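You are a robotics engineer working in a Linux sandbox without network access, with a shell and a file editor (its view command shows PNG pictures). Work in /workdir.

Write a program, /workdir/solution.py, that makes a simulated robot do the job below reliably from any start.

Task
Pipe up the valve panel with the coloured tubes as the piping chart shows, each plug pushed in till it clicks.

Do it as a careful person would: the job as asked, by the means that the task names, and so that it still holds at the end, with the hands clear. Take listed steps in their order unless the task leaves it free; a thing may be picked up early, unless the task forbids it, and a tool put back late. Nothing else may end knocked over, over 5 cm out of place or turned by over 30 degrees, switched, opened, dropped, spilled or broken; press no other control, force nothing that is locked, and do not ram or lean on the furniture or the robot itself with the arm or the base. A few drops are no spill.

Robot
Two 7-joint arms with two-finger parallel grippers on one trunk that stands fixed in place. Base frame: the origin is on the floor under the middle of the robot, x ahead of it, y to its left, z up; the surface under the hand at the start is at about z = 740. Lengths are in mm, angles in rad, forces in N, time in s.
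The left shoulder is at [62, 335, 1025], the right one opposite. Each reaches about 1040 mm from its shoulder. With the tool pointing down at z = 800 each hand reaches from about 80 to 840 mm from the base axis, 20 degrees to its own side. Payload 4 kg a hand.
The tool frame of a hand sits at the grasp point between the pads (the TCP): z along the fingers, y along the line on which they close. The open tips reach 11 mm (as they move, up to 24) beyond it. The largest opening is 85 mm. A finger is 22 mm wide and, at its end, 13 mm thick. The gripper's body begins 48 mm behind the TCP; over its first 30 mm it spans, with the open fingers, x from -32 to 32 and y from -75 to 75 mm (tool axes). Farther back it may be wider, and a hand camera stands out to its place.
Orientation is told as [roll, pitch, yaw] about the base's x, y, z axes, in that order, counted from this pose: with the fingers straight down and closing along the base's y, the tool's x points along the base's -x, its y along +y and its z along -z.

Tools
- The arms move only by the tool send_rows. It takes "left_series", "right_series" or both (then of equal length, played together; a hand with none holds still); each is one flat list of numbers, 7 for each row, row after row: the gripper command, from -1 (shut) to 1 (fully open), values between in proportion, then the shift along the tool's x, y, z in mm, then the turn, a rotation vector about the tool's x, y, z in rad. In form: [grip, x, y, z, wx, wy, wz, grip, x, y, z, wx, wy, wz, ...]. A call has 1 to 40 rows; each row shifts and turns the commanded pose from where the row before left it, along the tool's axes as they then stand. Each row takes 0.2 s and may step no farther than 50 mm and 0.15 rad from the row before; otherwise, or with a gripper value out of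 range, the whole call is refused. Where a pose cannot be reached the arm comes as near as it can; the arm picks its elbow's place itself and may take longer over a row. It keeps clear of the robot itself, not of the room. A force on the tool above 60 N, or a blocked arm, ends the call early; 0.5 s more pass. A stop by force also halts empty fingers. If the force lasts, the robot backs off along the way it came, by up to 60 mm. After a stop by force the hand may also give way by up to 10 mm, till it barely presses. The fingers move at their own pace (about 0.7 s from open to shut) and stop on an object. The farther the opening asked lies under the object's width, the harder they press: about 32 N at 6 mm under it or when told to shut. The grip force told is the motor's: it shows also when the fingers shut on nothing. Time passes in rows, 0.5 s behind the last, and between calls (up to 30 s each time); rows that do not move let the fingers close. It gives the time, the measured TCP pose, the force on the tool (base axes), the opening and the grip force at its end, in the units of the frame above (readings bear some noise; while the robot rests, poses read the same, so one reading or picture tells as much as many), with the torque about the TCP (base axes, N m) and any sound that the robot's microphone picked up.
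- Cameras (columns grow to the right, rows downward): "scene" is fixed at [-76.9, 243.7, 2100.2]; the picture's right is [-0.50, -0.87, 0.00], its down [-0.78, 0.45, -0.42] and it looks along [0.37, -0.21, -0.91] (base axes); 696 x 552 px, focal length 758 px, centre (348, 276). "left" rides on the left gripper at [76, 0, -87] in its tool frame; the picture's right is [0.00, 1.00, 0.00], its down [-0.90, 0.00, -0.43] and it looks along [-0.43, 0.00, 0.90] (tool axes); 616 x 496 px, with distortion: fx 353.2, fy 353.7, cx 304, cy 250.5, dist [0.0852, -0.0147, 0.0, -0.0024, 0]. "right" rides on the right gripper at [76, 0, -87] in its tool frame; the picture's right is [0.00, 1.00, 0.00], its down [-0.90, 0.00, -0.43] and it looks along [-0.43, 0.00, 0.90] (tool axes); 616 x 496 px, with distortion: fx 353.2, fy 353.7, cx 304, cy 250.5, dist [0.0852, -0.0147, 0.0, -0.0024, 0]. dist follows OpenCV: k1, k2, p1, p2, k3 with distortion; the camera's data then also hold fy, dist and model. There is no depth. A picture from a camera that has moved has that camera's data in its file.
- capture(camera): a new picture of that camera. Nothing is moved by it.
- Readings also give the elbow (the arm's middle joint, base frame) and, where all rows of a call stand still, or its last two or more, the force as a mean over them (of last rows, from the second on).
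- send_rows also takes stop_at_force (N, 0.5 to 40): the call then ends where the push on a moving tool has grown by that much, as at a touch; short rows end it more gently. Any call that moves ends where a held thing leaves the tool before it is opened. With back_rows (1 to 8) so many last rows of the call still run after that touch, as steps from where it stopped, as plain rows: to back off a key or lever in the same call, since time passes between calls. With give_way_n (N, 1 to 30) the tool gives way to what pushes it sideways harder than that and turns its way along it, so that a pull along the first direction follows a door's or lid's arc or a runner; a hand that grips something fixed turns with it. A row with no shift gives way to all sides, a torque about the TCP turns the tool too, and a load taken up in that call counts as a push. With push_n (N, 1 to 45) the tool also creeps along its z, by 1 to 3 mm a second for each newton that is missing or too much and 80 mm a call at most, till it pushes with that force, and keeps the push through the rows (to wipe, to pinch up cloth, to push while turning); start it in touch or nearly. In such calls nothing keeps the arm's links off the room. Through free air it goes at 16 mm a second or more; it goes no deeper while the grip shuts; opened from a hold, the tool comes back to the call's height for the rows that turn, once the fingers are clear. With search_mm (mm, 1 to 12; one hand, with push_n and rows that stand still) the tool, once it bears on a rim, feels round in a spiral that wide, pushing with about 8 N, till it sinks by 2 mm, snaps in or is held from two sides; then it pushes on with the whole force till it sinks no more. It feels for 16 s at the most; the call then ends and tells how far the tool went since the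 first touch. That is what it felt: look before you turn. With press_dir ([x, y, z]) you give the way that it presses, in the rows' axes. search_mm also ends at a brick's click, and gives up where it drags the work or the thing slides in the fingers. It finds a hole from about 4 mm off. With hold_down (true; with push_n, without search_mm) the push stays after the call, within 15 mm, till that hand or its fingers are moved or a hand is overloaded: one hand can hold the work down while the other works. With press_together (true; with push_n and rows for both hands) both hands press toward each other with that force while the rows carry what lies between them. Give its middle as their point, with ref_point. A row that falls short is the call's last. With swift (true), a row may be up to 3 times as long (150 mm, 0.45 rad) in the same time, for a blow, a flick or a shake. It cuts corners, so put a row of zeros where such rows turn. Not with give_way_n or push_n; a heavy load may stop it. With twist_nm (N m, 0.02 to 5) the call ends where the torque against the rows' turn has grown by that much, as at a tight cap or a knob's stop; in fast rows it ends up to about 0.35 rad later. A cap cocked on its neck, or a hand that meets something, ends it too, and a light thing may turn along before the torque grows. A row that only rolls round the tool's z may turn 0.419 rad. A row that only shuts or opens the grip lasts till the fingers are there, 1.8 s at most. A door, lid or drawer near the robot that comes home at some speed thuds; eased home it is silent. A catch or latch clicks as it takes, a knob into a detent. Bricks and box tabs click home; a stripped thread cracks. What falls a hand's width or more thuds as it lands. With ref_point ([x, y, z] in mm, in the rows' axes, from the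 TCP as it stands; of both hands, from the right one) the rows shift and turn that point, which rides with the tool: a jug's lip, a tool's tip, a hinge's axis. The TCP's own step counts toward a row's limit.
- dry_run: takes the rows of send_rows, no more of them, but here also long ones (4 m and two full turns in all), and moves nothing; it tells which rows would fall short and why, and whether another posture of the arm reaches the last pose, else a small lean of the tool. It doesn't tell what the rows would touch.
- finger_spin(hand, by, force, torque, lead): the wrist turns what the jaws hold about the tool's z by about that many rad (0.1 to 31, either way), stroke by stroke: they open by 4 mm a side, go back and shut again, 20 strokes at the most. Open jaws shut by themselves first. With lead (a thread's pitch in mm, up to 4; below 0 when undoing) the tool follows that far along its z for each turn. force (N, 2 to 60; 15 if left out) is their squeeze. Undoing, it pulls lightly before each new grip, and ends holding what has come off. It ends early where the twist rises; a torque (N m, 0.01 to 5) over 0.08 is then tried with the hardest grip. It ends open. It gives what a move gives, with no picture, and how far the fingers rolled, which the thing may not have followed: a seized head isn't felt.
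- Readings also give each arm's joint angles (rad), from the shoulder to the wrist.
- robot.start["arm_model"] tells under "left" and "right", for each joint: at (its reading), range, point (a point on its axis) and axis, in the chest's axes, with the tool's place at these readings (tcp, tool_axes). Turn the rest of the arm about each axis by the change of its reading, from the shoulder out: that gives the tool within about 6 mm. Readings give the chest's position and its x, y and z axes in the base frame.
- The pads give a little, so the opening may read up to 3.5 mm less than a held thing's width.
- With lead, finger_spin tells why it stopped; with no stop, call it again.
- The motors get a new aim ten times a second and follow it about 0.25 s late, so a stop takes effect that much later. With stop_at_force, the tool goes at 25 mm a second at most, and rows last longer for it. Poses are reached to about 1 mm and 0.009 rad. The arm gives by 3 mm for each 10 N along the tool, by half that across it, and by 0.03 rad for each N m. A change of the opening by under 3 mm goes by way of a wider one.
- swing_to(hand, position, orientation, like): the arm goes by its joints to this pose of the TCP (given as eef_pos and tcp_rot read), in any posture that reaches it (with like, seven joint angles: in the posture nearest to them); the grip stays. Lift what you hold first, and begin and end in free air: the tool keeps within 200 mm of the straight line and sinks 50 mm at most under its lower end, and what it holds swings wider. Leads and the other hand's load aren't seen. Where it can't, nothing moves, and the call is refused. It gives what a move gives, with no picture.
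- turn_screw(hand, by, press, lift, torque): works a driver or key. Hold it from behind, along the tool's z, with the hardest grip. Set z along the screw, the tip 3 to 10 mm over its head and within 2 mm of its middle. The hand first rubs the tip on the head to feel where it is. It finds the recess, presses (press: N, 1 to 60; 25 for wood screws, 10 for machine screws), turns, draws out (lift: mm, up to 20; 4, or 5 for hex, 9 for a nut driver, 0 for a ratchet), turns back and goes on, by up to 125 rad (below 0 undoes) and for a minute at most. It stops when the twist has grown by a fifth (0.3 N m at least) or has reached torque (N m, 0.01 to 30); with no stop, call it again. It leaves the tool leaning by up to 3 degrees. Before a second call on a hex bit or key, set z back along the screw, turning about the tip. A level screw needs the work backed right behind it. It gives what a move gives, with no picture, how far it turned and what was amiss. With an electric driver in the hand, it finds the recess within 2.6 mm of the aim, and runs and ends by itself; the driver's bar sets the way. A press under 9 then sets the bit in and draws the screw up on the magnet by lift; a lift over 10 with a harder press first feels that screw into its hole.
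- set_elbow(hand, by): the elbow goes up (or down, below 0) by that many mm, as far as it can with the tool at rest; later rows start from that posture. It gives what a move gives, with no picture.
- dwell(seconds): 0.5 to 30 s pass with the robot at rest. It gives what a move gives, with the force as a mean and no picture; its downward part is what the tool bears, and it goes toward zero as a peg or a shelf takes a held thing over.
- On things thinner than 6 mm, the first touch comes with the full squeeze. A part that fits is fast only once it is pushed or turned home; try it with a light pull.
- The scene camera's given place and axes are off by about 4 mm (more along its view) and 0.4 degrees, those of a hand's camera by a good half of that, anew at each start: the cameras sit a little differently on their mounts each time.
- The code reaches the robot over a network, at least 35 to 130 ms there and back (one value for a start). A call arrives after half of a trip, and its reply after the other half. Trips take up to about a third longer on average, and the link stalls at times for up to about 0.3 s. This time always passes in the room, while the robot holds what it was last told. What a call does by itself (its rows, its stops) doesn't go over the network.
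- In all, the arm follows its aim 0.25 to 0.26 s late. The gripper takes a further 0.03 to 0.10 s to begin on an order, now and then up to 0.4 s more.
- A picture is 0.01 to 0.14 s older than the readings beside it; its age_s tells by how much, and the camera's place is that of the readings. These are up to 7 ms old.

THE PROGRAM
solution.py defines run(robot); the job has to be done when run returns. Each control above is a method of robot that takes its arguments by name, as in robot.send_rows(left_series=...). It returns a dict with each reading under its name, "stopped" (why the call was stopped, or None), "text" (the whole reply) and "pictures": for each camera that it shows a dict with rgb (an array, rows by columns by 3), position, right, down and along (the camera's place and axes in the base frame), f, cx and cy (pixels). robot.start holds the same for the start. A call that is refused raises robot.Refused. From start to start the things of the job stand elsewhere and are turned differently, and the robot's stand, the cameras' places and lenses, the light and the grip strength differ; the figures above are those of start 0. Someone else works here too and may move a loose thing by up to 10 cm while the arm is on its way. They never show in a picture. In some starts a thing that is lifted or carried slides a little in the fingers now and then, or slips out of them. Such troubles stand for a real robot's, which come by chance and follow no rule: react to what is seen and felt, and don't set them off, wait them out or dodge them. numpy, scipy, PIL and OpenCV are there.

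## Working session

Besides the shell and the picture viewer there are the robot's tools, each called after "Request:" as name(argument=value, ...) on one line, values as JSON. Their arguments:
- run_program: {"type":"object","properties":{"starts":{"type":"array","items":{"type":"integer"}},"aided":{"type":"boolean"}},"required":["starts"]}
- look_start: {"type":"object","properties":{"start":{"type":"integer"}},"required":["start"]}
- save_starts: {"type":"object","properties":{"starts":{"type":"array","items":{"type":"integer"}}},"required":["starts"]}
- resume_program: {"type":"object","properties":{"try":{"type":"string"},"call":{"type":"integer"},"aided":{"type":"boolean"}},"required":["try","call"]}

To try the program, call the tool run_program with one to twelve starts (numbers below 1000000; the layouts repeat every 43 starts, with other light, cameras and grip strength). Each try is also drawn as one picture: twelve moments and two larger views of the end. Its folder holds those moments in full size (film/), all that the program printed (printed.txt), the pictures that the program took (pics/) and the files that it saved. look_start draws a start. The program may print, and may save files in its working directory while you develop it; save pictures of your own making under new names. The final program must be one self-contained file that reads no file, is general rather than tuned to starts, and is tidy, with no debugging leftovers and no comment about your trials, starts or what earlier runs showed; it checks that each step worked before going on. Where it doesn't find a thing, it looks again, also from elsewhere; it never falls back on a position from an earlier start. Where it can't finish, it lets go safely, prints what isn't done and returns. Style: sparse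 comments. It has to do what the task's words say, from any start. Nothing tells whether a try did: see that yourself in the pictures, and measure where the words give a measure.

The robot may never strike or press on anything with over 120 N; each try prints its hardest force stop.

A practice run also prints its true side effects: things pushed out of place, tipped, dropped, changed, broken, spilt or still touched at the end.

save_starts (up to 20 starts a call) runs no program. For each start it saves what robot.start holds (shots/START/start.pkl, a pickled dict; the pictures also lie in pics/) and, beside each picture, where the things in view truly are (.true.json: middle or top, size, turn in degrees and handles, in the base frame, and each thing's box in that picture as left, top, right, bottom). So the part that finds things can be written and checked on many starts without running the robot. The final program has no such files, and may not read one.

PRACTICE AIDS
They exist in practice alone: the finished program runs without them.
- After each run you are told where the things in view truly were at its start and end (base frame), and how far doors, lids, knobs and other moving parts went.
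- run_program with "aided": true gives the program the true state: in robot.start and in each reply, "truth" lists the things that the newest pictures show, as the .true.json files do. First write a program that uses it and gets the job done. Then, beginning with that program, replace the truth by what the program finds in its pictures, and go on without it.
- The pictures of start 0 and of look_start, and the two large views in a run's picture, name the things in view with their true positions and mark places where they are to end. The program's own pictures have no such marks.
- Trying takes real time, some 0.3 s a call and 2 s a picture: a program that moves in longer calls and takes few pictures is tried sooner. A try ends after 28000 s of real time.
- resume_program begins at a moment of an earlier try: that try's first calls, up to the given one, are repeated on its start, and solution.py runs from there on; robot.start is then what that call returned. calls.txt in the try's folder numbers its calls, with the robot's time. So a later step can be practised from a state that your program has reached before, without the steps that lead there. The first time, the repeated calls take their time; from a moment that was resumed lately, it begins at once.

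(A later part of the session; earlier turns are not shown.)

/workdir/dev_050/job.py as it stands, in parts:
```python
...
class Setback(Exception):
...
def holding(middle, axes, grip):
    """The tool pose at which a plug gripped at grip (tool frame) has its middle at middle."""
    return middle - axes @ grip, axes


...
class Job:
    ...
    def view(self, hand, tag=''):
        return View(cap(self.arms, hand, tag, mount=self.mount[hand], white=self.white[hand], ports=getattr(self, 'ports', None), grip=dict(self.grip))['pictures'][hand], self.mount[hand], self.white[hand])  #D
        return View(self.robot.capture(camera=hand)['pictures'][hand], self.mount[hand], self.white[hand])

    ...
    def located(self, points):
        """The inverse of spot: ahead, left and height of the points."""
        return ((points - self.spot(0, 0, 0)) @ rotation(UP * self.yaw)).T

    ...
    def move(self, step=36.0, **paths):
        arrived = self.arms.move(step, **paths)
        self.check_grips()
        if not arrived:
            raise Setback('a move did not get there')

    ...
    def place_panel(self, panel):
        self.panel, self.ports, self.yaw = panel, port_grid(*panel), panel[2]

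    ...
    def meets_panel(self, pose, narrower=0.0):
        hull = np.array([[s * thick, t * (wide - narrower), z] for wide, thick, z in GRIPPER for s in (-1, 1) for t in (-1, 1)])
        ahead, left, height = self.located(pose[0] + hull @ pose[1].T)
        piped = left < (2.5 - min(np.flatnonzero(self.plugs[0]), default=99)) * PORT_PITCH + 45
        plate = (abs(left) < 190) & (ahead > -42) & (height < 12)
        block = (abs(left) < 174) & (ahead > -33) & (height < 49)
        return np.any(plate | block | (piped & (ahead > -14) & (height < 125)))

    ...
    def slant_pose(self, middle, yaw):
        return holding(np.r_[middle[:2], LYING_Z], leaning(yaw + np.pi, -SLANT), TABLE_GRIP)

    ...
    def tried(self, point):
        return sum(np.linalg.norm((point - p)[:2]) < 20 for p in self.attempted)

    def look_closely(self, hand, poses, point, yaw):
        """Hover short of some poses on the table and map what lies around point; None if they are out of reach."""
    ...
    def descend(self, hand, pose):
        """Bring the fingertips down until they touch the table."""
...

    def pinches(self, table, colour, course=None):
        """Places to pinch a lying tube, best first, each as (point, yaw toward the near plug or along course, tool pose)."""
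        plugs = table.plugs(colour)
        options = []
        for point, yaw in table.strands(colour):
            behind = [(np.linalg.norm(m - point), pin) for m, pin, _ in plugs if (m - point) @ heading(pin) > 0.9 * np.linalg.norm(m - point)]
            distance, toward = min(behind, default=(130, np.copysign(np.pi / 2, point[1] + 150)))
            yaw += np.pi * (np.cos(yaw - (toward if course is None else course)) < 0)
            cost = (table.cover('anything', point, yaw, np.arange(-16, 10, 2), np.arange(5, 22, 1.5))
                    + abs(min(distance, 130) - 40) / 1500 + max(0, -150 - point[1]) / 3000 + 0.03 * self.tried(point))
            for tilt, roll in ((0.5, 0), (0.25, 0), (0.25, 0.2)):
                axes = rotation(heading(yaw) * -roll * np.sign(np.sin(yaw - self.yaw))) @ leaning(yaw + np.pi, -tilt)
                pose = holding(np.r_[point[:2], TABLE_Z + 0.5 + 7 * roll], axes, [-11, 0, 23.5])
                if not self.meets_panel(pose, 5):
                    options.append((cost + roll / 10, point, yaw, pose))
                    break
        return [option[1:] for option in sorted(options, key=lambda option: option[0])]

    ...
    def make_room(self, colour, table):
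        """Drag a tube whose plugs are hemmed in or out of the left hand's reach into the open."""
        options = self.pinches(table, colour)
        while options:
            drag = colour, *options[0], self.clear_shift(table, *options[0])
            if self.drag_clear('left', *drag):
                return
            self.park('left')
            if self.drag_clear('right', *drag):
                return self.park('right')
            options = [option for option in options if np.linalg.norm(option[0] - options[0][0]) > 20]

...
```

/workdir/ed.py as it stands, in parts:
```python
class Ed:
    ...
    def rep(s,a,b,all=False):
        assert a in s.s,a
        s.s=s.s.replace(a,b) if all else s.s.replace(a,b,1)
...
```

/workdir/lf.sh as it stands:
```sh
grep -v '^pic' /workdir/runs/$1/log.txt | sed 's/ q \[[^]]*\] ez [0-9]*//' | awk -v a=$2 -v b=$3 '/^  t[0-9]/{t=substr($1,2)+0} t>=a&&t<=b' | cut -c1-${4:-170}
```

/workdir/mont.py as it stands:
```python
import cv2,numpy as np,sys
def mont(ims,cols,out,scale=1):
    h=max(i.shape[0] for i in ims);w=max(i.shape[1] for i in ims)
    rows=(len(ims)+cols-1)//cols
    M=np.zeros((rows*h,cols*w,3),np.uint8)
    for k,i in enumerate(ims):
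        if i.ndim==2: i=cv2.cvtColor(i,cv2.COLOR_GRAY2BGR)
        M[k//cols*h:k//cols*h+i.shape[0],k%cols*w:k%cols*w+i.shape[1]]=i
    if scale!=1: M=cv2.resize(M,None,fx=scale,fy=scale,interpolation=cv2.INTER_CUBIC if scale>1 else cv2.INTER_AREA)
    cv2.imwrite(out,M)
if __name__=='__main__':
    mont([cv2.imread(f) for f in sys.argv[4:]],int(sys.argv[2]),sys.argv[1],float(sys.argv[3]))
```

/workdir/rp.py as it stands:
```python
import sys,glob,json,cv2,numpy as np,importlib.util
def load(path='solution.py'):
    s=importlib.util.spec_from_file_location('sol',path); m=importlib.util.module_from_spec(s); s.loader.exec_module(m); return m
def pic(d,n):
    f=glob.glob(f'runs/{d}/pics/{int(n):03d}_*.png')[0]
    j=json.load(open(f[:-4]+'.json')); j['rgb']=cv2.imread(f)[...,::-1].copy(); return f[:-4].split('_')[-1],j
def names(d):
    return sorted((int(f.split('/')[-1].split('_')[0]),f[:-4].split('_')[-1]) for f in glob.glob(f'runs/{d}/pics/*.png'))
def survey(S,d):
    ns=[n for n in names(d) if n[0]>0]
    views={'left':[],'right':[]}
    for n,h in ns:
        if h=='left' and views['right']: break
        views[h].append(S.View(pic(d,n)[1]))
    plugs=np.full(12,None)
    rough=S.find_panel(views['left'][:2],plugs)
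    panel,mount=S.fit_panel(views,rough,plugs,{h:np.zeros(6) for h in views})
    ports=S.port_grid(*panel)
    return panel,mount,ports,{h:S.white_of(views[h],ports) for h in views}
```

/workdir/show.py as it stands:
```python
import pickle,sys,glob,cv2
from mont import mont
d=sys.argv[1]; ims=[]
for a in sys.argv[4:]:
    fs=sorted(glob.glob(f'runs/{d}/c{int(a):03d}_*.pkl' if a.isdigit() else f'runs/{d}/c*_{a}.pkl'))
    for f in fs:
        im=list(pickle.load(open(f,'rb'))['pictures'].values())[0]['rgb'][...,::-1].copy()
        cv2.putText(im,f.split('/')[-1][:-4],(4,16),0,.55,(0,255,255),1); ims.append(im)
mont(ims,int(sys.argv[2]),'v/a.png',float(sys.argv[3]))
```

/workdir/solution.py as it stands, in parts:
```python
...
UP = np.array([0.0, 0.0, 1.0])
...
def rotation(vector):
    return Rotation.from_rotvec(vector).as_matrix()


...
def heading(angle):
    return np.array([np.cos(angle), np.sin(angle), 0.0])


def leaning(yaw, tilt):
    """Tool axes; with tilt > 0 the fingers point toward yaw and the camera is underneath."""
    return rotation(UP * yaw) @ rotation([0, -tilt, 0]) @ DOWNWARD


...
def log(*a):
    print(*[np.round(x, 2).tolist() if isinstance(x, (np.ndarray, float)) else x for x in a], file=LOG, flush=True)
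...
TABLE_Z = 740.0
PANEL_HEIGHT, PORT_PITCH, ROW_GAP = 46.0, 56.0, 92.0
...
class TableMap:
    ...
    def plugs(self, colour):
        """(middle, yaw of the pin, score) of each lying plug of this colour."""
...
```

Request:
run_program(starts=[220,223,224,225,229,231,232,230,241,249,227,233])

```text
start 220: the program ran to its end; ended at 955 s after 796 calls; force stops 0; side effects: none; picture: runs/051_start220/film.png
truly, at the start (base frame, mm): yellow tube middle [301.0, 0.0, 743.0]; yellow plug middle [308.0, 143.0, 746.0], turned -110.0 degrees; yellow plug middle [295.0, -144.0, 746.0], turned -124.0 degrees; yellow tube middle [340.0, 33.0, 743.0]; yellow plug middle [347.0, 176.0, 746.0], turned -111.0 degrees; yellow plug middle [333.0, -111.0, 746.0], turned -124.0 degrees; blue tube middle [351.0, -92.0, 743.0]; blue plug middle [364.0, 51.0, 746.0], turned -134.0 degrees; blue plug middle [338.0, -235.0, 746.0], turned -72.0 degrees; blue tube middle [417.0, -31.0, 743.0]; blue plug middle [442.0, 110.0, 746.0], turned -139.0 degrees; blue plug middle [392.0, -173.0, 746.0], turned -77.0 degrees; red tube middle [409.0, -152.0, 743.0]; red plug middle [436.0, -11.0, 746.0], turned -113.0 degrees; red plug middle [381.0, -292.0, 746.0], turned -133.0 degrees; red tube middle [477.0, -2.0, 743.0]
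truly, at the end (base frame, mm): yellow tube middle [613.0, 50.0, 834.0]; yellow plug middle [636.0, 112.0, 792.0], turned -90.0 degrees; yellow plug middle [547.0, 52.0, 793.0], turned -93.0 degrees; yellow tube middle [588.0, 48.0, 821.0]; yellow plug middle [639.0, 56.0, 793.0], turned -106.0 degrees; yellow plug middle [544.0, 108.0, 793.0], turned -90.0 degrees; blue tube middle [617.0, -62.0, 836.0]; blue plug middle [552.0, -60.0, 793.0], turned 77.0 degrees; blue plug middle [642.0, 0.0, 793.0], turned 103.0 degrees; blue tube middle [597.0, -63.0, 820.0]; blue plug middle [644.0, -56.0, 793.0], turned -78.0 degrees; blue plug middle [549.0, -4.0, 793.0], turned -98.0 degrees; red tube middle [614.0, -207.0, 828.0]; red plug middle [557.0, -172.0, 793.0], turned 73.0 degrees; red plug middle [650.0, -168.0, 793.0], turned 115.0 degrees; red tube middle [610.0, -152.0, 832.0]
all six tubes have clicked in at both ends

start 223: the program ran to its end; ended at 989 s after 827 calls; force stops 0; side effects: none; picture: runs/051_start223/film.png
truly, at the start (base frame, mm): yellow tube middle [256.0, -10.0, 743.0]; yellow plug middle [241.0, 132.0, 746.0], turned -94.0 degrees; yellow plug middle [271.0, -153.0, 746.0], turned -148.0 degrees; yellow tube middle [325.0, 158.0, 743.0]; yellow plug middle [358.0, 298.0, 746.0], turned -104.0 degrees; yellow plug middle [292.0, 19.0, 746.0], turned -150.0 degrees; blue tube middle [340.0, -7.0, 743.0]; blue plug middle [337.0, 136.0, 746.0], turned -57.0 degrees; blue plug middle [353.0, -149.0, 746.0], turned -83.0 degrees; blue tube middle [346.0, 57.0, 745.0]; blue plug middle [385.0, 194.0, 746.0], turned 34.0 degrees; blue plug middle [279.0, -68.0, 746.0], turned -149.0 degrees; red tube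 middle [398.0, -76.0, 743.0]; red plug middle [407.0, 68.0, 746.0], turned 44.0 degrees; red plug middle [392.0, -219.0, 746.0], turned 135.0 degrees; red tube middle [414.0, 80.0, 743.0]
truly, at the end (base frame, mm): yellow tube middle [539.0, 94.0, 816.0]; yellow plug middle [583.0, 99.0, 793.0], turned -62.0 degrees; yellow plug middle [489.0, 150.0, 793.0], turned -86.0 degrees; yellow tube middle [561.0, 96.0, 828.0]; yellow plug middle [580.0, 155.0, 793.0], turned -47.0 degrees; yellow plug middle [491.0, 94.0, 793.0], turned -87.0 degrees; blue tube middle [563.0, -19.0, 834.0]; blue plug middle [497.0, -17.0, 793.0], turned 84.0 degrees; blue plug middle [586.0, 43.0, 793.0], turned 103.0 degrees; blue tube middle [539.0, -22.0, 822.0]; blue plug middle [589.0, -13.0, 793.0], turned -108.0 degrees; blue plug middle [494.0, 39.0, 793.0], turned -92.0 degrees; red tube middle [559.0, -165.0, 831.0]; red plug middle [503.0, -129.0, 793.0], turned 73.0 degrees; red plug middle [595.0, -124.0, 793.0], turned 103.0 degrees; red tube middle [556.0, -109.0, 830.0]
yellow tube, attempt 1: the right hand has no plug
all six tubes have clicked in at both ends

start 224: the program ran to its end; ended at 888 s after 750 calls; force stops 0; side effects: none; picture: runs/051_start224/film.png
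truly, at the start (base frame, mm): yellow tube middle [291.0, -82.0, 743.0]; yellow plug middle [286.0, 61.0, 746.0], turned -106.0 degrees; yellow plug middle [296.0, -226.0, 746.0], turned -120.0 degrees; yellow tube middle [397.0, 131.0, 746.0]; yellow plug middle [460.0, 260.0, 746.0], turned 161.0 degrees; yellow plug middle [313.0, 16.0, 747.0], turned -44.0 degrees; blue tube middle [339.0, -15.0, 743.0]; blue plug middle [315.0, 127.0, 746.0], turned -90.0 degrees; blue plug middle [363.0, -156.0, 746.0], turned -58.0 degrees; blue tube middle [391.0, 110.0, 743.0]; blue plug middle [382.0, 253.0, 746.0], turned -90.0 degrees; blue plug middle [404.0, -33.0, 746.0], turned -55.0 degrees; red tube middle [471.0, -143.0, 743.0]; red plug middle [446.0, -2.0, 746.0], turned -92.0 degrees; red plug middle [496.0, -284.0, 746.0], turned -110.0 degrees; red tube middle [428.0, 17.0, 743.0]
truly, at the end (base frame, mm): yellow tube middle [615.0, 76.0, 833.0]; yellow plug middle [642.0, 136.0, 793.0], turned -81.0 degrees; yellow plug middle [548.0, 81.0, 793.0], turned -96.0 degrees; yellow tube middle [597.0, 75.0, 824.0]; yellow plug middle [641.0, 79.0, 793.0], turned 158.0 degrees; yellow plug middle [550.0, 137.0, 793.0], turned 27.0 degrees; blue tube middle [612.0, -36.0, 836.0]; blue plug middle [639.0, 24.0, 793.0], turned -81.0 degrees; blue plug middle [546.0, -30.0, 793.0], turned -103.0 degrees; blue tube middle [590.0, -36.0, 820.0]; blue plug middle [638.0, -33.0, 793.0], turned -80.0 degrees; blue plug middle [547.0, 26.0, 793.0], turned -100.0 degrees; red tube middle [597.0, -182.0, 831.0]; red plug middle [544.0, -142.0, 793.0], turned 68.0 degrees; red plug middle [636.0, -144.0, 793.0], turned 99.0 degrees; red tube middle [599.0, -126.0,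 832.0]
all six tubes have clicked in at both ends

start 225: the program ran to its end; ended at 1638 s after 1430 calls; force stops 0; side effects: none; picture: runs/051_start225/film.png
truly, at the start (base frame, mm): yellow tube middle [321.0, -78.0, 743.0]; yellow plug middle [337.0, 65.0, 746.0], turned -92.0 degrees; yellow plug middle [305.0, -221.0, 746.0], turned -134.0 degrees; yellow tube middle [280.0, 112.0, 743.0]; yellow plug middle [278.0, 256.0, 746.0], turned -107.0 degrees; yellow plug middle [282.0, -31.0, 746.0], turned -120.0 degrees; blue tube middle [332.0, 23.0, 743.0]; blue plug middle [316.0, 166.0, 746.0], turned -117.0 degrees; blue plug middle [348.0, -119.0, 746.0], turned -67.0 degrees; blue tube middle [366.0, 126.0, 743.0]; blue plug middle [370.0, 270.0, 746.0], turned -131.0 degrees; blue plug middle [362.0, -17.0, 746.0], turned -69.0 degrees; red tube middle [463.0, -89.0, 743.0]; red plug middle [444.0, 53.0, 746.0], turned -94.0 degrees; red plug middle [481.0, -232.0, 746.0], turned -114.0 degrees; red tube middle [428.0, 95.0, 743.0]
truly, at the end (base frame, mm): yellow tube middle [553.0, 130.0, 819.0]; yellow plug middle [599.0, 135.0, 793.0], turned -78.0 degrees; yellow plug middle [506.0, 190.0, 793.0], turned -90.0 degrees; yellow tube middle [574.0, 131.0, 832.0]; yellow plug middle [599.0, 191.0, 793.0], turned -79.0 degrees; yellow plug middle [507.0, 134.0, 793.0], turned -89.0 degrees; blue tube middle [574.0, 18.0, 831.0]; blue plug middle [600.0, 79.0, 793.0], turned -79.0 degrees; blue plug middle [508.0, 22.0, 793.0], turned -95.0 degrees; blue tube middle [554.0, 18.0, 821.0]; blue plug middle [600.0, 23.0, 793.0], turned -80.0 degrees; blue plug middle [508.0, 78.0, 793.0], turned -91.0 degrees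; red tube middle [463.0, -83.0, 743.0]; red plug middle [450.0, 60.0, 746.0], turned 52.0 degrees; red plug middle [480.0, -225.0, 746.0], turned -140.0 degrees; red tube middle [565.0, -127.0, 828.0]
red tube, attempt 1: no red tube can be picked up
red tube, attempt 2: the tube is no longer where it lay
red tube, attempt 3: no red tube can be picked up
red tube, attempt 4: no red tube can be picked up
red tube, attempt 5: no red tube can be picked up
red tube, attempt 6: no red tube can be picked up
red tube, attempt 7: no red tube can be picked up
red tube, attempt 8: no red tube can be picked up
red tube, attempt 9: no red tube can be picked up
red tube, attempt 10: no red tube can be picked up
red tube, attempt 11: no red tube can be picked up
red tube, attempt 12: no red tube can be picked up
not done: the tubes of ports 5

start 229: the program ran to its end; ended at 955 s after 801 calls; force stops 0; side effects: none; picture: runs/051_start229/film.png
truly, at the start (base frame, mm): yellow tube middle [342.0, 7.0, 743.0]; yellow plug middle [343.0, 151.0, 746.0], turned -108.0 degrees; yellow plug middle [340.0, -136.0, 746.0], turned -121.0 degrees; yellow tube middle [374.0, 125.0, 743.0]; yellow plug middle [356.0, 267.0, 746.0], turned -98.0 degrees; yellow plug middle [391.0, -18.0, 746.0], turned -179.0 degrees; blue tube middle [400.0, -71.0, 743.0]; blue plug middle [407.0, 73.0, 746.0], turned -152.0 degrees; blue plug middle [392.0, -214.0, 746.0], turned -9.0 degrees; blue tube middle [444.0, 37.0, 743.0]; blue plug middle [442.0, 181.0, 746.0], turned -129.0 degrees; blue plug middle [445.0, -106.0, 746.0], turned -67.0 degrees; red tube middle [517.0, -67.0, 743.0]; red plug middle [489.0, 74.0, 746.0], turned 81.0 degrees; red plug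 middle [545.0, -208.0, 746.0], turned 141.0 degrees; red tube middle [502.0, 77.0, 743.0]
truly, at the end (base frame, mm): yellow tube middle [672.0, 122.0, 834.0]; yellow plug middle [702.0, 180.0, 793.0], turned -84.0 degrees; yellow plug middle [606.0, 131.0, 793.0], turned -99.0 degrees; yellow tube middle [650.0, 123.0, 820.0]; yellow plug middle [698.0, 124.0, 793.0], turned -84.0 degrees; yellow plug middle [610.0, 187.0, 793.0], turned -95.0 degrees; blue tube middle [662.0, 10.0, 836.0]; blue plug middle [598.0, 19.0, 793.0], turned 74.0 degrees; blue plug middle [694.0, 69.0, 793.0], turned 96.0 degrees; blue tube middle [642.0, 11.0, 821.0]; blue plug middle [690.0, 13.0, 793.0], turned -84.0 degrees; blue plug middle [602.0, 75.0, 793.0], turned -103.0 degrees; red tube middle [646.0, -78.0, 826.0]; red plug middle [686.0, -43.0, 793.0], turned -83.0 degrees; red plug middle [594.0, -37.0, 793.0], turned -111.0 degrees; red tube middle [641.0, -134.0, 825.0]
all six tubes have clicked in at both ends

start 231: the program ran to its end; ended at 981 s after 776 calls; force stops 0; side effects: none; picture: runs/051_start231/film.png
truly, at the start (base frame, mm): yellow tube middle [373.0, -84.0, 743.0]; yellow plug middle [365.0, 59.0, 746.0], turned -86.0 degrees; yellow plug middle [381.0, -228.0, 746.0], turned -134.0 degrees; yellow tube middle [382.0, -5.0, 743.0]; yellow plug middle [367.0, 138.0, 746.0], turned -43.0 degrees; yellow plug middle [398.0, -147.0, 746.0], turned -129.0 degrees; blue tube middle [535.0, -119.0, 743.0]; blue plug middle [543.0, 24.0, 746.0], turned -91.0 degrees; blue plug middle [526.0, -262.0, 746.0], turned -135.0 degrees; blue tube middle [435.0, 24.0, 743.0]; blue plug middle [412.0, 166.0, 746.0], turned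 -175.0 degrees; blue plug middle [458.0, -117.0, 746.0], turned -45.0 degrees; red tube middle [445.0, -90.0, 744.0]; red plug middle [458.0, 51.0, 747.0], turned -104.0 degrees; red plug middle [454.0, -234.0, 746.0], turned 149.0 degrees; red tube middle [524.0, -27.0, 745.0]
truly, at the end (base frame, mm): yellow tube middle [660.0, 55.0, 822.0]; yellow plug middle [613.0, 117.0, 793.0], turned 86.0 degrees; yellow plug middle [706.0, 61.0, 793.0], turned 100.0 degrees; yellow tube middle [679.0, 56.0, 835.0]; yellow plug middle [706.0, 117.0, 793.0], turned -81.0 degrees; yellow plug middle [613.0, 61.0, 793.0], turned -98.0 degrees; blue tube middle [679.0, -56.0, 834.0]; blue plug middle [614.0, -51.0, 793.0], turned 53.0 degrees; blue plug middle [706.0, 5.0, 793.0], turned 131.0 degrees; blue tube middle [660.0, -56.0, 820.0]; blue plug middle [707.0, -51.0, 793.0], turned -79.0 degrees; blue plug middle [614.0, 5.0, 793.0], turned -104.0 degrees; red tube middle [668.0, -146.0, 830.0]; red plug middle [615.0, -107.0, 793.0], turned 70.0 degrees; red plug middle [707.0, -107.0, 793.0], turned 100.0 degrees; red tube middle [674.0, -197.0, 824.0]
all six tubes have clicked in at both ends

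start 232: the program ran to its end; ended at 915 s after 761 calls; force stops 0; side effects: none; picture: runs/051_start232/film.png
truly, at the start (base frame, mm): yellow tube middle [299.0, -28.0, 743.0]; yellow plug middle [299.0, 116.0, 746.0], turned -108.0 degrees; yellow plug middle [299.0, -171.0, 746.0], turned -121.0 degrees; yellow tube middle [347.0, 120.0, 743.0]; yellow plug middle [342.0, 263.0, 746.0], turned -105.0 degrees; yellow plug middle [352.0, -23.0, 746.0], turned -119.0 degrees; blue tube middle [396.0, -23.0, 743.0]; blue plug middle [386.0, 121.0, 746.0], turned -55.0 degrees; blue plug middle [406.0, -166.0, 746.0], turned -63.0 degrees; blue tube middle [397.0, 82.0, 745.0]; blue plug middle [403.0, 224.0, 746.0], turned 28.0 degrees; blue plug middle [368.0, -57.0, 747.0], turned -112.0 degrees; red tube middle [453.0, 21.0, 743.0]; red plug middle [453.0, 165.0, 746.0], turned -101.0 degrees; red plug middle [453.0, -122.0, 746.0], turned -135.0 degrees; red tube middle [468.0, 105.0, 743.0]
truly, at the end (base frame, mm): yellow tube middle [621.0, 129.0, 834.0]; yellow plug middle [643.0, 191.0, 793.0], turned -76.0 degrees; yellow plug middle [554.0, 129.0, 793.0], turned -89.0 degrees; yellow tube middle [600.0, 128.0, 818.0]; yellow plug middle [646.0, 135.0, 793.0], turned -77.0 degrees; yellow plug middle [551.0, 185.0, 793.0], turned -87.0 degrees; blue tube middle [607.0, 15.0, 820.0]; blue plug middle [557.0, 73.0, 793.0], turned 88.0 degrees; blue plug middle [653.0, 23.0, 793.0], turned 104.0 degrees; blue tube middle [627.0, 17.0, 834.0]; blue plug middle [649.0, 79.0, 793.0], turned -76.0 degrees; blue plug middle [561.0, 17.0, 793.0], turned -97.0 degrees; red tube middle [619.0, -70.0, 834.0]; red plug middle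 [656.0, -33.0, 793.0], turned 105.0 degrees; red plug middle [564.0, -39.0, 793.0], turned 80.0 degrees; red tube middle [624.0, -130.0, 831.0]
all six tubes have clicked in at both ends

start 230: the program ran to its end; ended at 1602 s after 1225 calls; force stops 0; side effects: none; picture: runs/051_start230/film.png
truly, at the start (base frame, mm): yellow tube middle [274.0, 11.0, 743.0]; yellow plug middle [259.0, 154.0, 746.0], turned -102.0 degrees; yellow plug middle [288.0, -132.0, 746.0], turned -115.0 degrees; yellow tube middle [292.0, 132.0, 743.0]; yellow plug middle [294.0, 275.0, 746.0], turned -109.0 degrees; yellow plug middle [289.0, -12.0, 746.0], turned -122.0 degrees; blue tube middle [319.0, -66.0, 743.0]; blue plug middle [327.0, 78.0, 746.0], turned -132.0 degrees; blue plug middle [311.0, -209.0, 746.0], turned -70.0 degrees; blue tube middle [355.0, 78.0, 743.0]; blue plug middle [346.0, 221.0, 746.0], turned -126.0 degrees; blue plug middle [364.0, -65.0, 746.0], turned -63.0 degrees; red tube middle [378.0, -28.0, 743.0]; red plug middle [388.0, 115.0, 746.0], turned -106.0 degrees; red plug middle [367.0, -171.0, 746.0], turned -126.0 degrees; red tube middle [452.0, 120.0, 744.0]
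truly, at the end (base frame, mm): yellow tube middle [607.0, 133.0, 835.0]; yellow plug middle [639.0, 190.0, 793.0], turned -87.0 degrees; yellow plug middle [541.0, 144.0, 793.0], turned -96.0 degrees; yellow tube middle [590.0, 135.0, 822.0]; yellow plug middle [633.0, 134.0, 793.0], turned -58.0 degrees; yellow plug middle [548.0, 200.0, 793.0], turned -97.0 degrees; blue tube middle [573.0, 23.0, 820.0]; blue plug middle [620.0, 23.0, 793.0], turned -87.0 degrees; blue plug middle [535.0, 89.0, 793.0], turned -100.0 degrees; blue tube middle [594.0, 21.0, 836.0]; blue plug middle [627.0, 78.0, 793.0], turned -86.0 degrees; blue plug middle [529.0, 33.0, 793.0], turned -104.0 degrees; red tube middle [566.0, -122.0, 825.0]; red plug middle [608.0, -89.0, 793.0], turned -85.0 degrees; red plug middle [516.0, -78.0, 793.0], turned -112.0 degrees; red tube middle [571.0, -60.0, 827.0]
all six tubes have clicked in at both ends

start 241: the program ran to its end; ended at 1093 s after 914 calls; force stops 0; side effects: none; picture: runs/051_start241/film.png
truly, at the start (base frame, mm): yellow tube middle [248.0, -71.0, 743.0]; yellow plug middle [248.0, 73.0, 746.0], turned -108.0 degrees; yellow plug middle [249.0, -214.0, 746.0], turned -121.0 degrees; yellow tube middle [304.0, 39.0, 743.0]; yellow plug middle [316.0, 182.0, 746.0], turned -112.0 degrees; yellow plug middle [292.0, -104.0, 746.0], turned -126.0 degrees; blue tube middle [373.0, -180.0, 743.0]; blue plug middle [347.0, -40.0, 746.0], turned 11.0 degrees; blue plug middle [417.0, -316.0, 746.0], turned -72.0 degrees; blue tube middle [316.0, -76.0, 743.0]; blue plug middle [331.0, 67.0, 746.0], turned -95.0 degrees; blue plug middle [305.0, -219.0, 746.0], turned -57.0 degrees; red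 tube middle [424.0, -199.0, 743.0]; red plug middle [387.0, -60.0, 746.0], turned -87.0 degrees; red plug middle [460.0, -338.0, 746.0], turned -107.0 degrees; red tube middle [377.0, -84.0, 744.0]
truly, at the end (base frame, mm): yellow tube middle [570.0, 47.0, 835.0]; yellow plug middle [505.0, 57.0, 793.0], turned 84.0 degrees; yellow plug middle [601.0, 106.0, 793.0], turned 94.0 degrees; yellow tube middle [549.0, 49.0, 818.0]; yellow plug middle [597.0, 50.0, 793.0], turned -93.0 degrees; yellow plug middle [509.0, 113.0, 793.0], turned -93.0 degrees; blue tube middle [562.0, -64.0, 835.0]; blue plug middle [496.0, -54.0, 793.0], turned 73.0 degrees; blue plug middle [592.0, -6.0, 793.0], turned 95.0 degrees; blue tube middle [540.0, -63.0, 820.0]; blue plug middle [501.0, 2.0, 793.0], turned 78.0 degrees; blue plug middle [588.0, -62.0, 793.0], turned 95.0 degrees; red tube middle [543.0, -152.0, 827.0]; red plug middle [584.0, -117.0, 793.0], turned -84.0 degrees; red plug middle [492.0, -110.0, 793.0], turned -111.0 degrees; red tube middle [538.0, -207.0, 822.0]
red tube, attempt 1: the right hand has no plug
yellow tube, attempt 1: the left hand has no plug
all six tubes have clicked in at both ends

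start 249: the program ran to its end; ended at 913 s after 774 calls; force stops 0; side effects: none; picture: runs/051_start249/film.png
truly, at the start (base frame, mm): yellow tube middle [258.0, -20.0, 743.0]; yellow plug middle [251.0, 124.0, 746.0], turned -105.0 degrees; yellow plug middle [265.0, -163.0, 746.0], turned -118.0 degrees; yellow tube middle [279.0, 135.0, 743.0]; yellow plug middle [275.0, 278.0, 746.0], turned -106.0 degrees; yellow plug middle [282.0, -9.0, 746.0], turned -119.0 degrees; blue tube middle [339.0, 76.0, 743.0]; blue plug middle [336.0, 219.0, 746.0], turned 160.0 degrees; blue plug middle [345.0, -68.0, 746.0], turned 146.0 degrees; blue tube middle [375.0, 159.0, 743.0]; blue plug middle [386.0, 301.0, 746.0], turned -20.0 degrees; blue plug middle [396.0, 19.0, 746.0], turned 3.0 degrees; red tube middle [435.0, -4.0, 743.0]; red plug middle [381.0, 127.0, 747.0], turned -169.0 degrees; red plug middle [456.0, -144.0, 746.0], turned -71.0 degrees; red tube middle [421.0, 84.0, 745.0]
truly, at the end (base frame, mm): yellow tube middle [572.0, 211.0, 833.0]; yellow plug middle [596.0, 273.0, 793.0], turned -79.0 degrees; yellow plug middle [505.0, 215.0, 793.0], turned -88.0 degrees; yellow tube middle [552.0, 211.0, 818.0]; yellow plug middle [598.0, 217.0, 793.0], turned -79.0 degrees; yellow plug middle [504.0, 271.0, 793.0], turned -88.0 degrees; blue tube middle [554.0, 99.0, 820.0]; blue plug middle [600.0, 105.0, 793.0], turned -78.0 degrees; blue plug middle [507.0, 159.0, 793.0], turned -88.0 degrees; blue tube middle [574.0, 100.0, 833.0]; blue plug middle [599.0, 161.0, 793.0], turned -78.0 degrees; blue plug middle [508.0, 103.0, 793.0], turned -89.0 degrees; red tube middle [567.0, 11.0, 828.0]; red plug middle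 [602.0, 49.0, 793.0], turned -77.0 degrees; red plug middle [509.0, 47.0, 793.0], turned -93.0 degrees; red tube middle [567.0, -46.0, 827.0]
all six tubes have clicked in at both ends

start 227: the program ran to its end; ended at 945 s after 792 calls; force stops 0; side effects: none; picture: runs/051_start227/film.png
truly, at the start (base frame, mm): yellow tube middle [353.0, -141.0, 743.0]; yellow plug middle [348.0, 2.0, 746.0], turned -106.0 degrees; yellow plug middle [358.0, -285.0, 746.0], turned -119.0 degrees; yellow tube middle [370.0, -79.0, 743.0]; yellow plug middle [362.0, 65.0, 746.0], turned -105.0 degrees; yellow plug middle [378.0, -222.0, 746.0], turned -118.0 degrees; blue tube middle [412.0, -162.0, 743.0]; blue plug middle [414.0, -19.0, 746.0], turned -130.0 degrees; blue plug middle [410.0, -306.0, 746.0], turned -68.0 degrees; blue tube middle [451.0, 0.0, 743.0]; blue plug middle [454.0, 144.0, 746.0], turned -113.0 degrees; blue plug middle [448.0, -143.0, 746.0], turned -69.0 degrees; red tube middle [436.0, -103.0, 743.0]; red plug middle [426.0, 40.0, 746.0], turned -98.0 degrees; red plug middle [445.0, -247.0, 746.0], turned -118.0 degrees; red tube middle [516.0, -73.0, 743.0]
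truly, at the end (base frame, mm): yellow tube middle [649.0, -81.0, 824.0]; yellow plug middle [607.0, -16.0, 793.0], turned 73.0 degrees; yellow plug middle [696.0, -76.0, 793.0], turned 96.0 degrees; yellow tube middle [668.0, -80.0, 838.0]; yellow plug middle [604.0, -72.0, 793.0], turned 67.0 degrees; yellow plug middle [699.0, -20.0, 793.0], turned 97.0 degrees; blue tube middle [664.0, -192.0, 836.0]; blue plug middle [599.0, -184.0, 793.0], turned 69.0 degrees; blue plug middle [694.0, -132.0, 793.0], turned 97.0 degrees; blue tube middle [642.0, -191.0, 820.0]; blue plug middle [691.0, -188.0, 793.0], turned -83.0 degrees; blue plug middle [602.0, -128.0, 793.0], turned -111.0 degrees; red tube middle [649.0, -281.0, 832.0]; red plug middle [597.0, -240.0, 793.0], turned 67.0 degrees; red plug middle [689.0, -244.0, 793.0], turned 99.0 degrees; red tube middle [649.0, -335.0, 825.0]
all six tubes have clicked in at both ends

start 233: the program ran to its end; ended at 895 s after 755 calls; force stops 0; side effects: none; picture: runs/051_start233/film.png
truly, at the start (base frame, mm): yellow tube middle [237.0, -95.0, 743.0]; yellow plug middle [237.0, 48.0, 746.0], turned -108.0 degrees; yellow plug middle [236.0, -239.0, 746.0], turned -121.0 degrees; yellow tube middle [304.0, 31.0, 743.0]; yellow plug middle [301.0, 174.0, 746.0], turned -107.0 degrees; yellow plug middle [307.0, -112.0, 746.0], turned -120.0 degrees; blue tube middle [327.0, -37.0, 743.0]; blue plug middle [328.0, 107.0, 746.0], turned -130.0 degrees; blue plug middle [325.0, -180.0, 746.0], turned -68.0 degrees; blue tube middle [364.0, 79.0, 743.0]; blue plug middle [384.0, 221.0, 746.0], turned -137.0 degrees; blue plug middle [344.0, -63.0, 746.0], turned -75.0 degrees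; red tube middle [393.0, -47.0, 743.0]; red plug middle [404.0, 96.0, 746.0], turned -107.0 degrees; red plug middle [381.0, -190.0, 746.0], turned -126.0 degrees; red tube middle [422.0, 83.0, 743.0]
truly, at the end (base frame, mm): yellow tube middle [578.0, 55.0, 830.0]; yellow plug middle [598.0, 111.0, 793.0], turned -50.0 degrees; yellow plug middle [506.0, 56.0, 793.0], turned -94.0 degrees; yellow tube middle [551.0, 51.0, 819.0]; yellow plug middle [598.0, 55.0, 793.0], turned -81.0 degrees; yellow plug middle [506.0, 112.0, 793.0], turned -91.0 degrees; blue tube middle [570.0, -62.0, 833.0]; blue plug middle [505.0, -56.0, 793.0], turned 78.0 degrees; blue plug middle [597.0, -1.0, 793.0], turned 101.0 degrees; blue tube middle [550.0, -62.0, 823.0]; blue plug middle [597.0, -57.0, 793.0], turned -80.0 degrees; blue plug middle [505.0, 0.0, 793.0], turned -98.0 degrees; red tube middle [559.0, -151.0, 828.0]; red plug middle [597.0, -113.0, 793.0], turned -79.0 degrees; red plug middle [504.0, -112.0, 793.0], turned -109.0 degrees; red tube middle [559.0, -207.0, 828.0]
all six tubes have clicked in at both ends
```

```bash
cd /workdir; grep -E '^(===|SETBACK|plugs|pinch|NOREACH|close|touch|panel|pic.*_[ps]$)' runs/051_start225/log.txt | cut -c1-210 | sed -n '10,75p'
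```

```text
panel [554.14, 50.66, 0.01] [-0.54, 0.12, 0.29, 0.08, 0.06, 0.13] [1.0, -0.8, -3.01, 0.08, -0.22, -0.1] [5, 4]
pic c010_left_s
=== TUBE 6 red t80
pic c011_left_s
pic c012_left_s
plugs [0.0, 0.2, 412, 241, 96] [0.0, 0.2, 483, -233, 276] [inf, 1.3, 445, 54, 100] [inf, 1.9, 446, -47, 276]
pic c013_left_p
close [411.65, 237.5, 746.5] 96.64 [0.95, 0.68] cost 0.0 
touch -0.11
=== TUBE 5 red t221
pic c032_left_s
pic c033_left_s
plugs [inf, 0.0, 444, 54, 96] [inf, 0.0, 482, -233, 276]
pic c034_left_s
pic c035_left_s
plugs [inf, 0.0, 483, -233, 276] [inf, 0.0, 445, 53, 100]
pic c036_left_s
pic c037_left_s
plugs [inf, 0.0, 482, -233, 280] [inf, 0.0, 444, 53, 96]
pic c038_left_s
pic c039_left_s
plugs [inf, 0.0, 481, -233, 280] [inf, 0.0, 444, 53, 96]
pic c040_left_p
touch 4.22
touch 3.22
touch 2.92
pinch left [446.14, 26.16, 746.5] 0.1 shift [-41.41, 154.55, 0.0]
pic c041_left_s
pic c042_left_s
plugs [inf, 0.0, 482, -231, 276] [inf, 0.0, 446, 56, 96]
SETBACK t298 no red tube can be picked up [14.0, 23.9]
pic c044_left_s
pic c045_left_s
plugs [inf, 0.0, 444, 57, 96] [inf, 0.0, 481, -231, 280]
pic c046_left_s
pic c047_left_s
plugs [inf, 0.0, 482, -229, 280] [inf, 0.0, 445, 58, 100]
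pic c048_left_p
SETBACK t343 the tube is no longer where it lay [14.3, 23.9]
pic c050_left_s
pic c051_left_s
plugs [inf, 0.0, 445, 56, 96] [inf, 0.0, 481, -231, 280]
pic c052_left_s
pic c053_left_s
plugs [inf, 0.0, 445, 59, 100] [inf, 0.0, 482, -229, 280]
pic c054_left_s
pic c055_left_s
plugs [inf, 0.0, 481, -230, 280] [inf, 0.0, 444, 57, 96]
pic c056_left_p
touch 5.22
touch 3.52
touch 3.22
pinch left [446.14, 30.16, 746.5] 8.3 shift [-45.2, 91.42, 0.0]
pic c057_left_s
pic c058_left_s
plugs [inf, 0.0, 481, -226, 280] [inf, 0.0, 450, 61, 96]
pic c059_left_s
pic c060_left_s
plugs [inf, 0.0, 481, -228, 280] [inf, 0.0, 451, 60, 92]
SETBACK t434 no red tube can be picked up [14.3, 23.9]
pic c062_left_s
pic c063_left_s
plugs [inf, 0.0, 449, 60, 96] [inf, 0.0, 480, -228, 280]
pic c064_left_s
pic c065_left_s
plugs [inf, 0.0, 481, -226, 280] [inf, 0.0, 450, 62, 96]
```

```bash
cd /workdir; python3 show.py 051_start225 3 1 32 33 40 48 56 57; grep -E '^(SETBACK|pinch|NOREACH|close|touch)' runs/051_start225/log.txt | cut -c1-130 | sed -n '14,60p'; sh lf.sh 051_start225 270 292 120
```

```text
SETBACK t506 no red tube can be picked up [23.9, 23.9]
SETBACK t572 no red tube can be picked up [23.9, 23.9]
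SETBACK t639 no red tube can be picked up [23.9, 23.9]
SETBACK t706 no red tube can be picked up [23.9, 23.9]
SETBACK t776 no red tube can be picked up [23.9, 23.9]
SETBACK t843 no red tube can be picked up [23.9, 23.9]
SETBACK t910 no red tube can be picked up [23.9, 23.9]
SETBACK t977 no red tube can be picked up [23.9, 23.9]
SETBACK t1044 no red tube can be picked up [23.9, 23.9]
close [370.93, 269.98, 746.5] 88.54 [0.91, 0.77] cost 0.0 
touch 0.89
close [316.35, 166.85, 746.5] 96.5 [0.92, 0.71] cost 0.0 
touch -0.41
close [345.18, 107.16, 746.5] 89.18 [0.95, 0.82] cost 0.0 
touch -1.51
close [277.61, 256.23, 746.5] 90.97 [0.95, 0.79] cost 0.0 
touch 1.09
  t272.0 l [452.8, -15.3, 835.9] [-75, -14] F [0.4, 0.1, 0.2] o 13.5
  t273.1 l [451.7, -14.0, 837.6] [-75, -14] F [0.05, 0.14, 0.0] o 13.5
  t275.6 l [440.5, 33.0, 780.1] [-75, -14] F [1.1, 0.1, -0.7] o 13.5
  t277.2 l [439.3, 33.1, 771.1] [-75, -14] F [-0.7, 0.7, 0.1] o 13.5 stopped in row 5 (left hand): the force on the tool
touch 4.22
  t278.6 l [441.1, 33.4, 770.1] [-75, -14] F [-0.2, 0.2, 0.0] o 13.5 stopped in row 4 (left hand): the force on the tool
touch 3.22
  t279.8 l [441.0, 33.2, 769.8] [-75, -14] F [0.4, -0.3, 0.8] o 13.5 stopped in row 3 (left hand): the force on the tool
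touch 2.92
  t280.6 l [441.2, 33.3, 770.6] [-75, -14] F [0.4, 0.1, 0.6] o 13.5
  t281.6 l [440.1, 31.8, 774.4] [-75, -14] F [-0.87, -0.16, 4.01] o 0.1
pinch left [446.14, 26.16, 746.5] 0.1 shift [-41.41, 154.55, 0.0]
STOP t283 stopped in row 4 (left hand): the held thing left the tool; the commanded pose is now the measured one
  t283.0 l [438.1, 36.5, 776.9] [-75, -14] F [-0.7, 0.6, 0.5] o 0.1 stopped in row 4 (left hand): the held thing left th
  t284.0 l [438.2, 36.4, 776.6] [-75, -14] F [0.24, 0.05, -0.09] o 14.0
  t287.2 l [452.1, -7.3, 945.4] [-75, -14] F [-0.1, 0.2, 0.2] o 14.0
```

View /workdir/v/a.png

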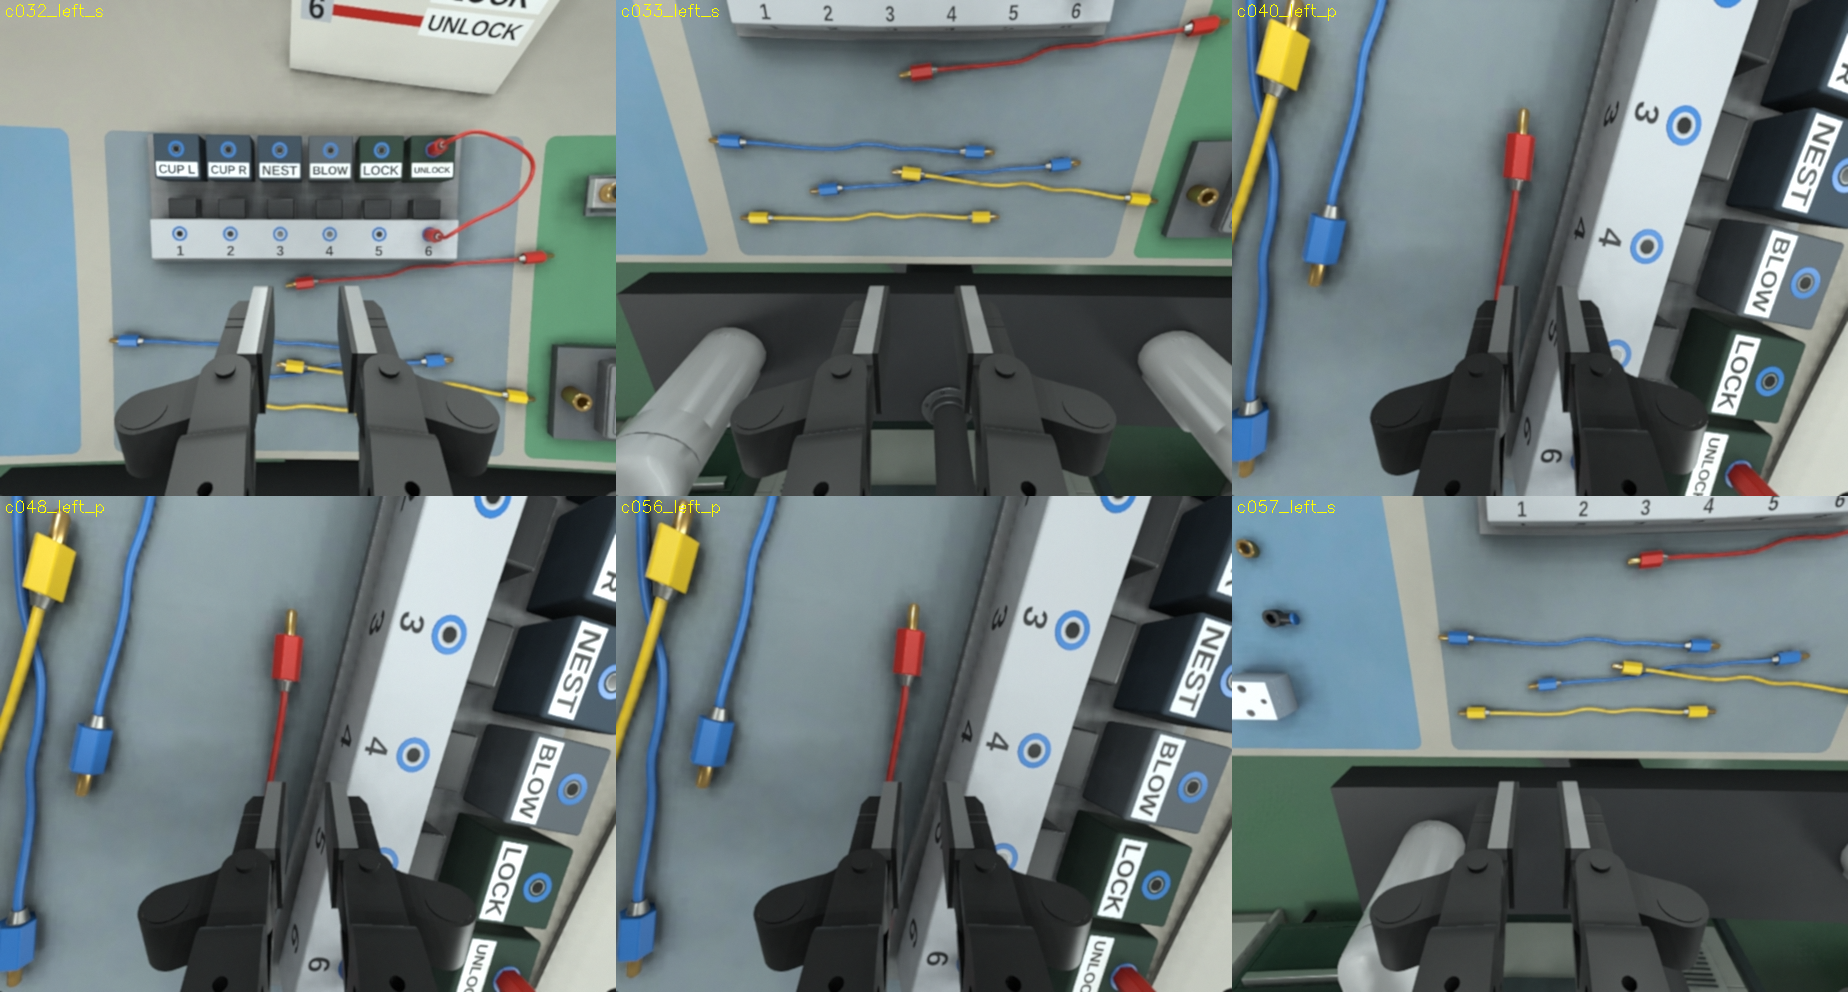

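```bash
cd /workdir; grep -c '^pinch' runs/0[345]*/log.txt | grep -v ':0' | sed 's/runs.//;s/.log.txt//' | tr '\n' ' '; python3 - <<'E'
from ed import Ed
with Ed('job.py') as e:
    e.rep("piped = left < (2.5 - min(np.flatnonzero(self.plugs[0]), default=99)) * PORT_PITCH + 45",
          "piped = (-245 < left) & (left < (2.5 - min(np.flatnonzero(self.plugs[0]), default=99)) * PORT_PITCH + 45)")
    e.rep('''            for tilt, roll in ((0.5, 0), (0.25, 0), (0.25, 0.2)):
                axes = rotation(heading(yaw) * -roll * np.sign(np.sin(yaw - self.yaw))) @ leaning(yaw + np.pi, -tilt)
                pose = holding(np.r_[point[:2], TABLE_Z + 0.5 + 7 * roll], axes, [-11, 0, 23.5])
''','''            for tilt, roll in ((0.5, 0), (0.25, 0), (0.25, 0.2)):
                pose = holding(np.r_[point[:2], TABLE_Z + 0.5 + 7 * roll], self.astride(yaw, tilt, roll), [-11, 0, 23.5])
''')
    e.rep('''    def pinches(self, table, colour, course=None):''','''    def astride(self, yaw, tilt, roll):
        """Tool axes astride something that lies toward yaw, tilted back along it and rolled away from the panel."""
        return rotation(heading(yaw) * -roll * np.sign(np.sin(yaw - self.yaw))) @ leaning(yaw + np.pi, -tilt)

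    def sweep_pose(self, middle, yaw):
        """The most upright pose astride a lying plug that keeps off the panel, or None."""
        body = np.r_[(middle - 3.5 * heading(yaw))[:2], TABLE_Z + 0.5]
        poses = (holding(body + 23 * roll * UP, self.astride(yaw, 0, roll), [0, 0, 23.5]) for roll in (0, 0.1, 0.2, 0.27))
        return next((pose for pose in poses if not self.meets_panel(pose, 3)), None)

    def sweep_clear(self, colour, middle, yaw):
        """Slide a plug away from the panel between the left hand's open fingers; False if they cannot get at it."""
        pose, away = self.sweep_pose(middle, yaw), np.sign(np.sin(yaw - self.yaw)) * heading(yaw + np.pi / 2)
        if pose is None or abs(np.sin(yaw - self.yaw)) < 0.6:
            return False
        shift = away * next((d for d in (55, 75) if not self.meets_panel(self.slant_pose(middle + (d - 25) * away, yaw))), 95)
        self.arms.gap['left'] = 20
        close = self.look_closely('left', [pose, (pose[0] + shift, pose[1])], middle, yaw)
        if close is None:
            return False
        near = [self.sweep_pose(m, yaw) for m, _, _ in close.plugs(colour) if np.linalg.norm(m - middle) < 12]
        if not near:
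            raise Setback('the plug is no longer where it lay')
        self.descend('left', near[0] or pose)
        p, axes = self.arms.pose('left')
        log('pinch sweep', middle, round(np.degrees(yaw)), axes[2, 1], shift)  #D
        self.arms.move(8, left=[(p + UP + shift, axes)])
        self.view('left', 'w')  #D
        p, axes = self.arms.pose('left')
        self.move(25, left=[(p + 50 * UP, axes), (p + 170 * UP - 45 * heading(yaw), axes)])
        return True

    def pinches(self, table, colour, course=None):''')
    e.rep('''        options = self.pinches(table, colour)
        while options:''','''        options = self.pinches(table, colour)
        hemmed = [(self.tried(m), m, yaw) for m, yaw, _ in table.plugs(colour) if self.meets_panel(self.slant_pose(m, yaw))]
        if any(self.sweep_clear(colour, m, yaw) for tries, m, yaw in sorted(hemmed, key=lambda plug: (plug[0], -plug[1][1])) if not (tries and options)):
            return
        while options:''')
E
sh build.sh; cat > tsw.py <<'E'
import os,numpy as np
from rp import load
os.chdir('/tmp/rg'); S=load('/workdir/solution.py')
J=S.Job.__new__(S.Job); J.place_panel(np.array([554.14,50.66,0.01])); J.plugs=np.full((2,6),None); J.plugs[:,5]='red'
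for m,y in (((444,53),96),((448,53),96),((451,60),92),((455,60),92),((481,-231),278),((440,53),90),((430,53),90)):
    m=np.r_[m,746.5]; y=np.radians(y); p=J.sweep_pose(m,y); away=np.sign(np.sin(y-J.yaw))*S.heading(y+np.pi/2)
    print(m,J.located(m).round(),J.meets_panel(J.slant_pose(m,y)),p and (p[0].round(),p[1][:,2].round(2)),away.round(2),[bool(J.meets_panel(J.slant_pose(m+(d-25)*away,y))) for d in (55,75)])
E
python3 tsw.py
```

```text
038_start20:1 038_start22:1 038_start23:1 038_start24:1 039_start26:5 039_start29:1 042_start26:2 043_start26:1 043_start54:1 043_start69:1 044_start65:1 044_start70:1 044_start73:1 045_start88:1 046_start98:8 047_start66:1 050_start218:1 051_start220:1 051_start225:2 051_start229:1 051_start241:1 [444.   53.  746.5] [-64.   3.   6.] True (array([438.,  49., 769.]), array([ 0.27,  0.03, -0.96])) [-0.99 -0.1   0.  ] [False, False]
[448.   53.  746.5] [-60.   3.   6.] True (array([442.,  49., 769.]), array([ 0.27,  0.03, -0.96])) [-0.99 -0.1   0.  ] [True, False]
[451.   60.  746.5] [-57.  10.   6.] True (array([445.,  56., 769.]), array([ 0.27,  0.01, -0.96])) [-1.   -0.03  0.  ] [True, False]
[455.   60.  746.5] [-53.  10.   6.] True None [-1.   -0.03  0.  ] [True, False]
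[ 481.  -231.   746.5] [ -30. -281.    6.] True (array([ 476., -228.,  768.]), array([ 0.2 ,  0.03, -0.98])) [-0.99 -0.14 -0.  ] [True, False]
[440.   53.  746.5] [-68.   3.   6.] True (array([440.,  50., 764.]), array([ 0.,  0., -1.])) [-1.  0.  0.] [False, False]
[430.   53.  746.5] [-78.   4.   6.] True (array([430.,  50., 764.]), array([ 0.,  0., -1.])) [-1.  0.  0.] [False, False]
```

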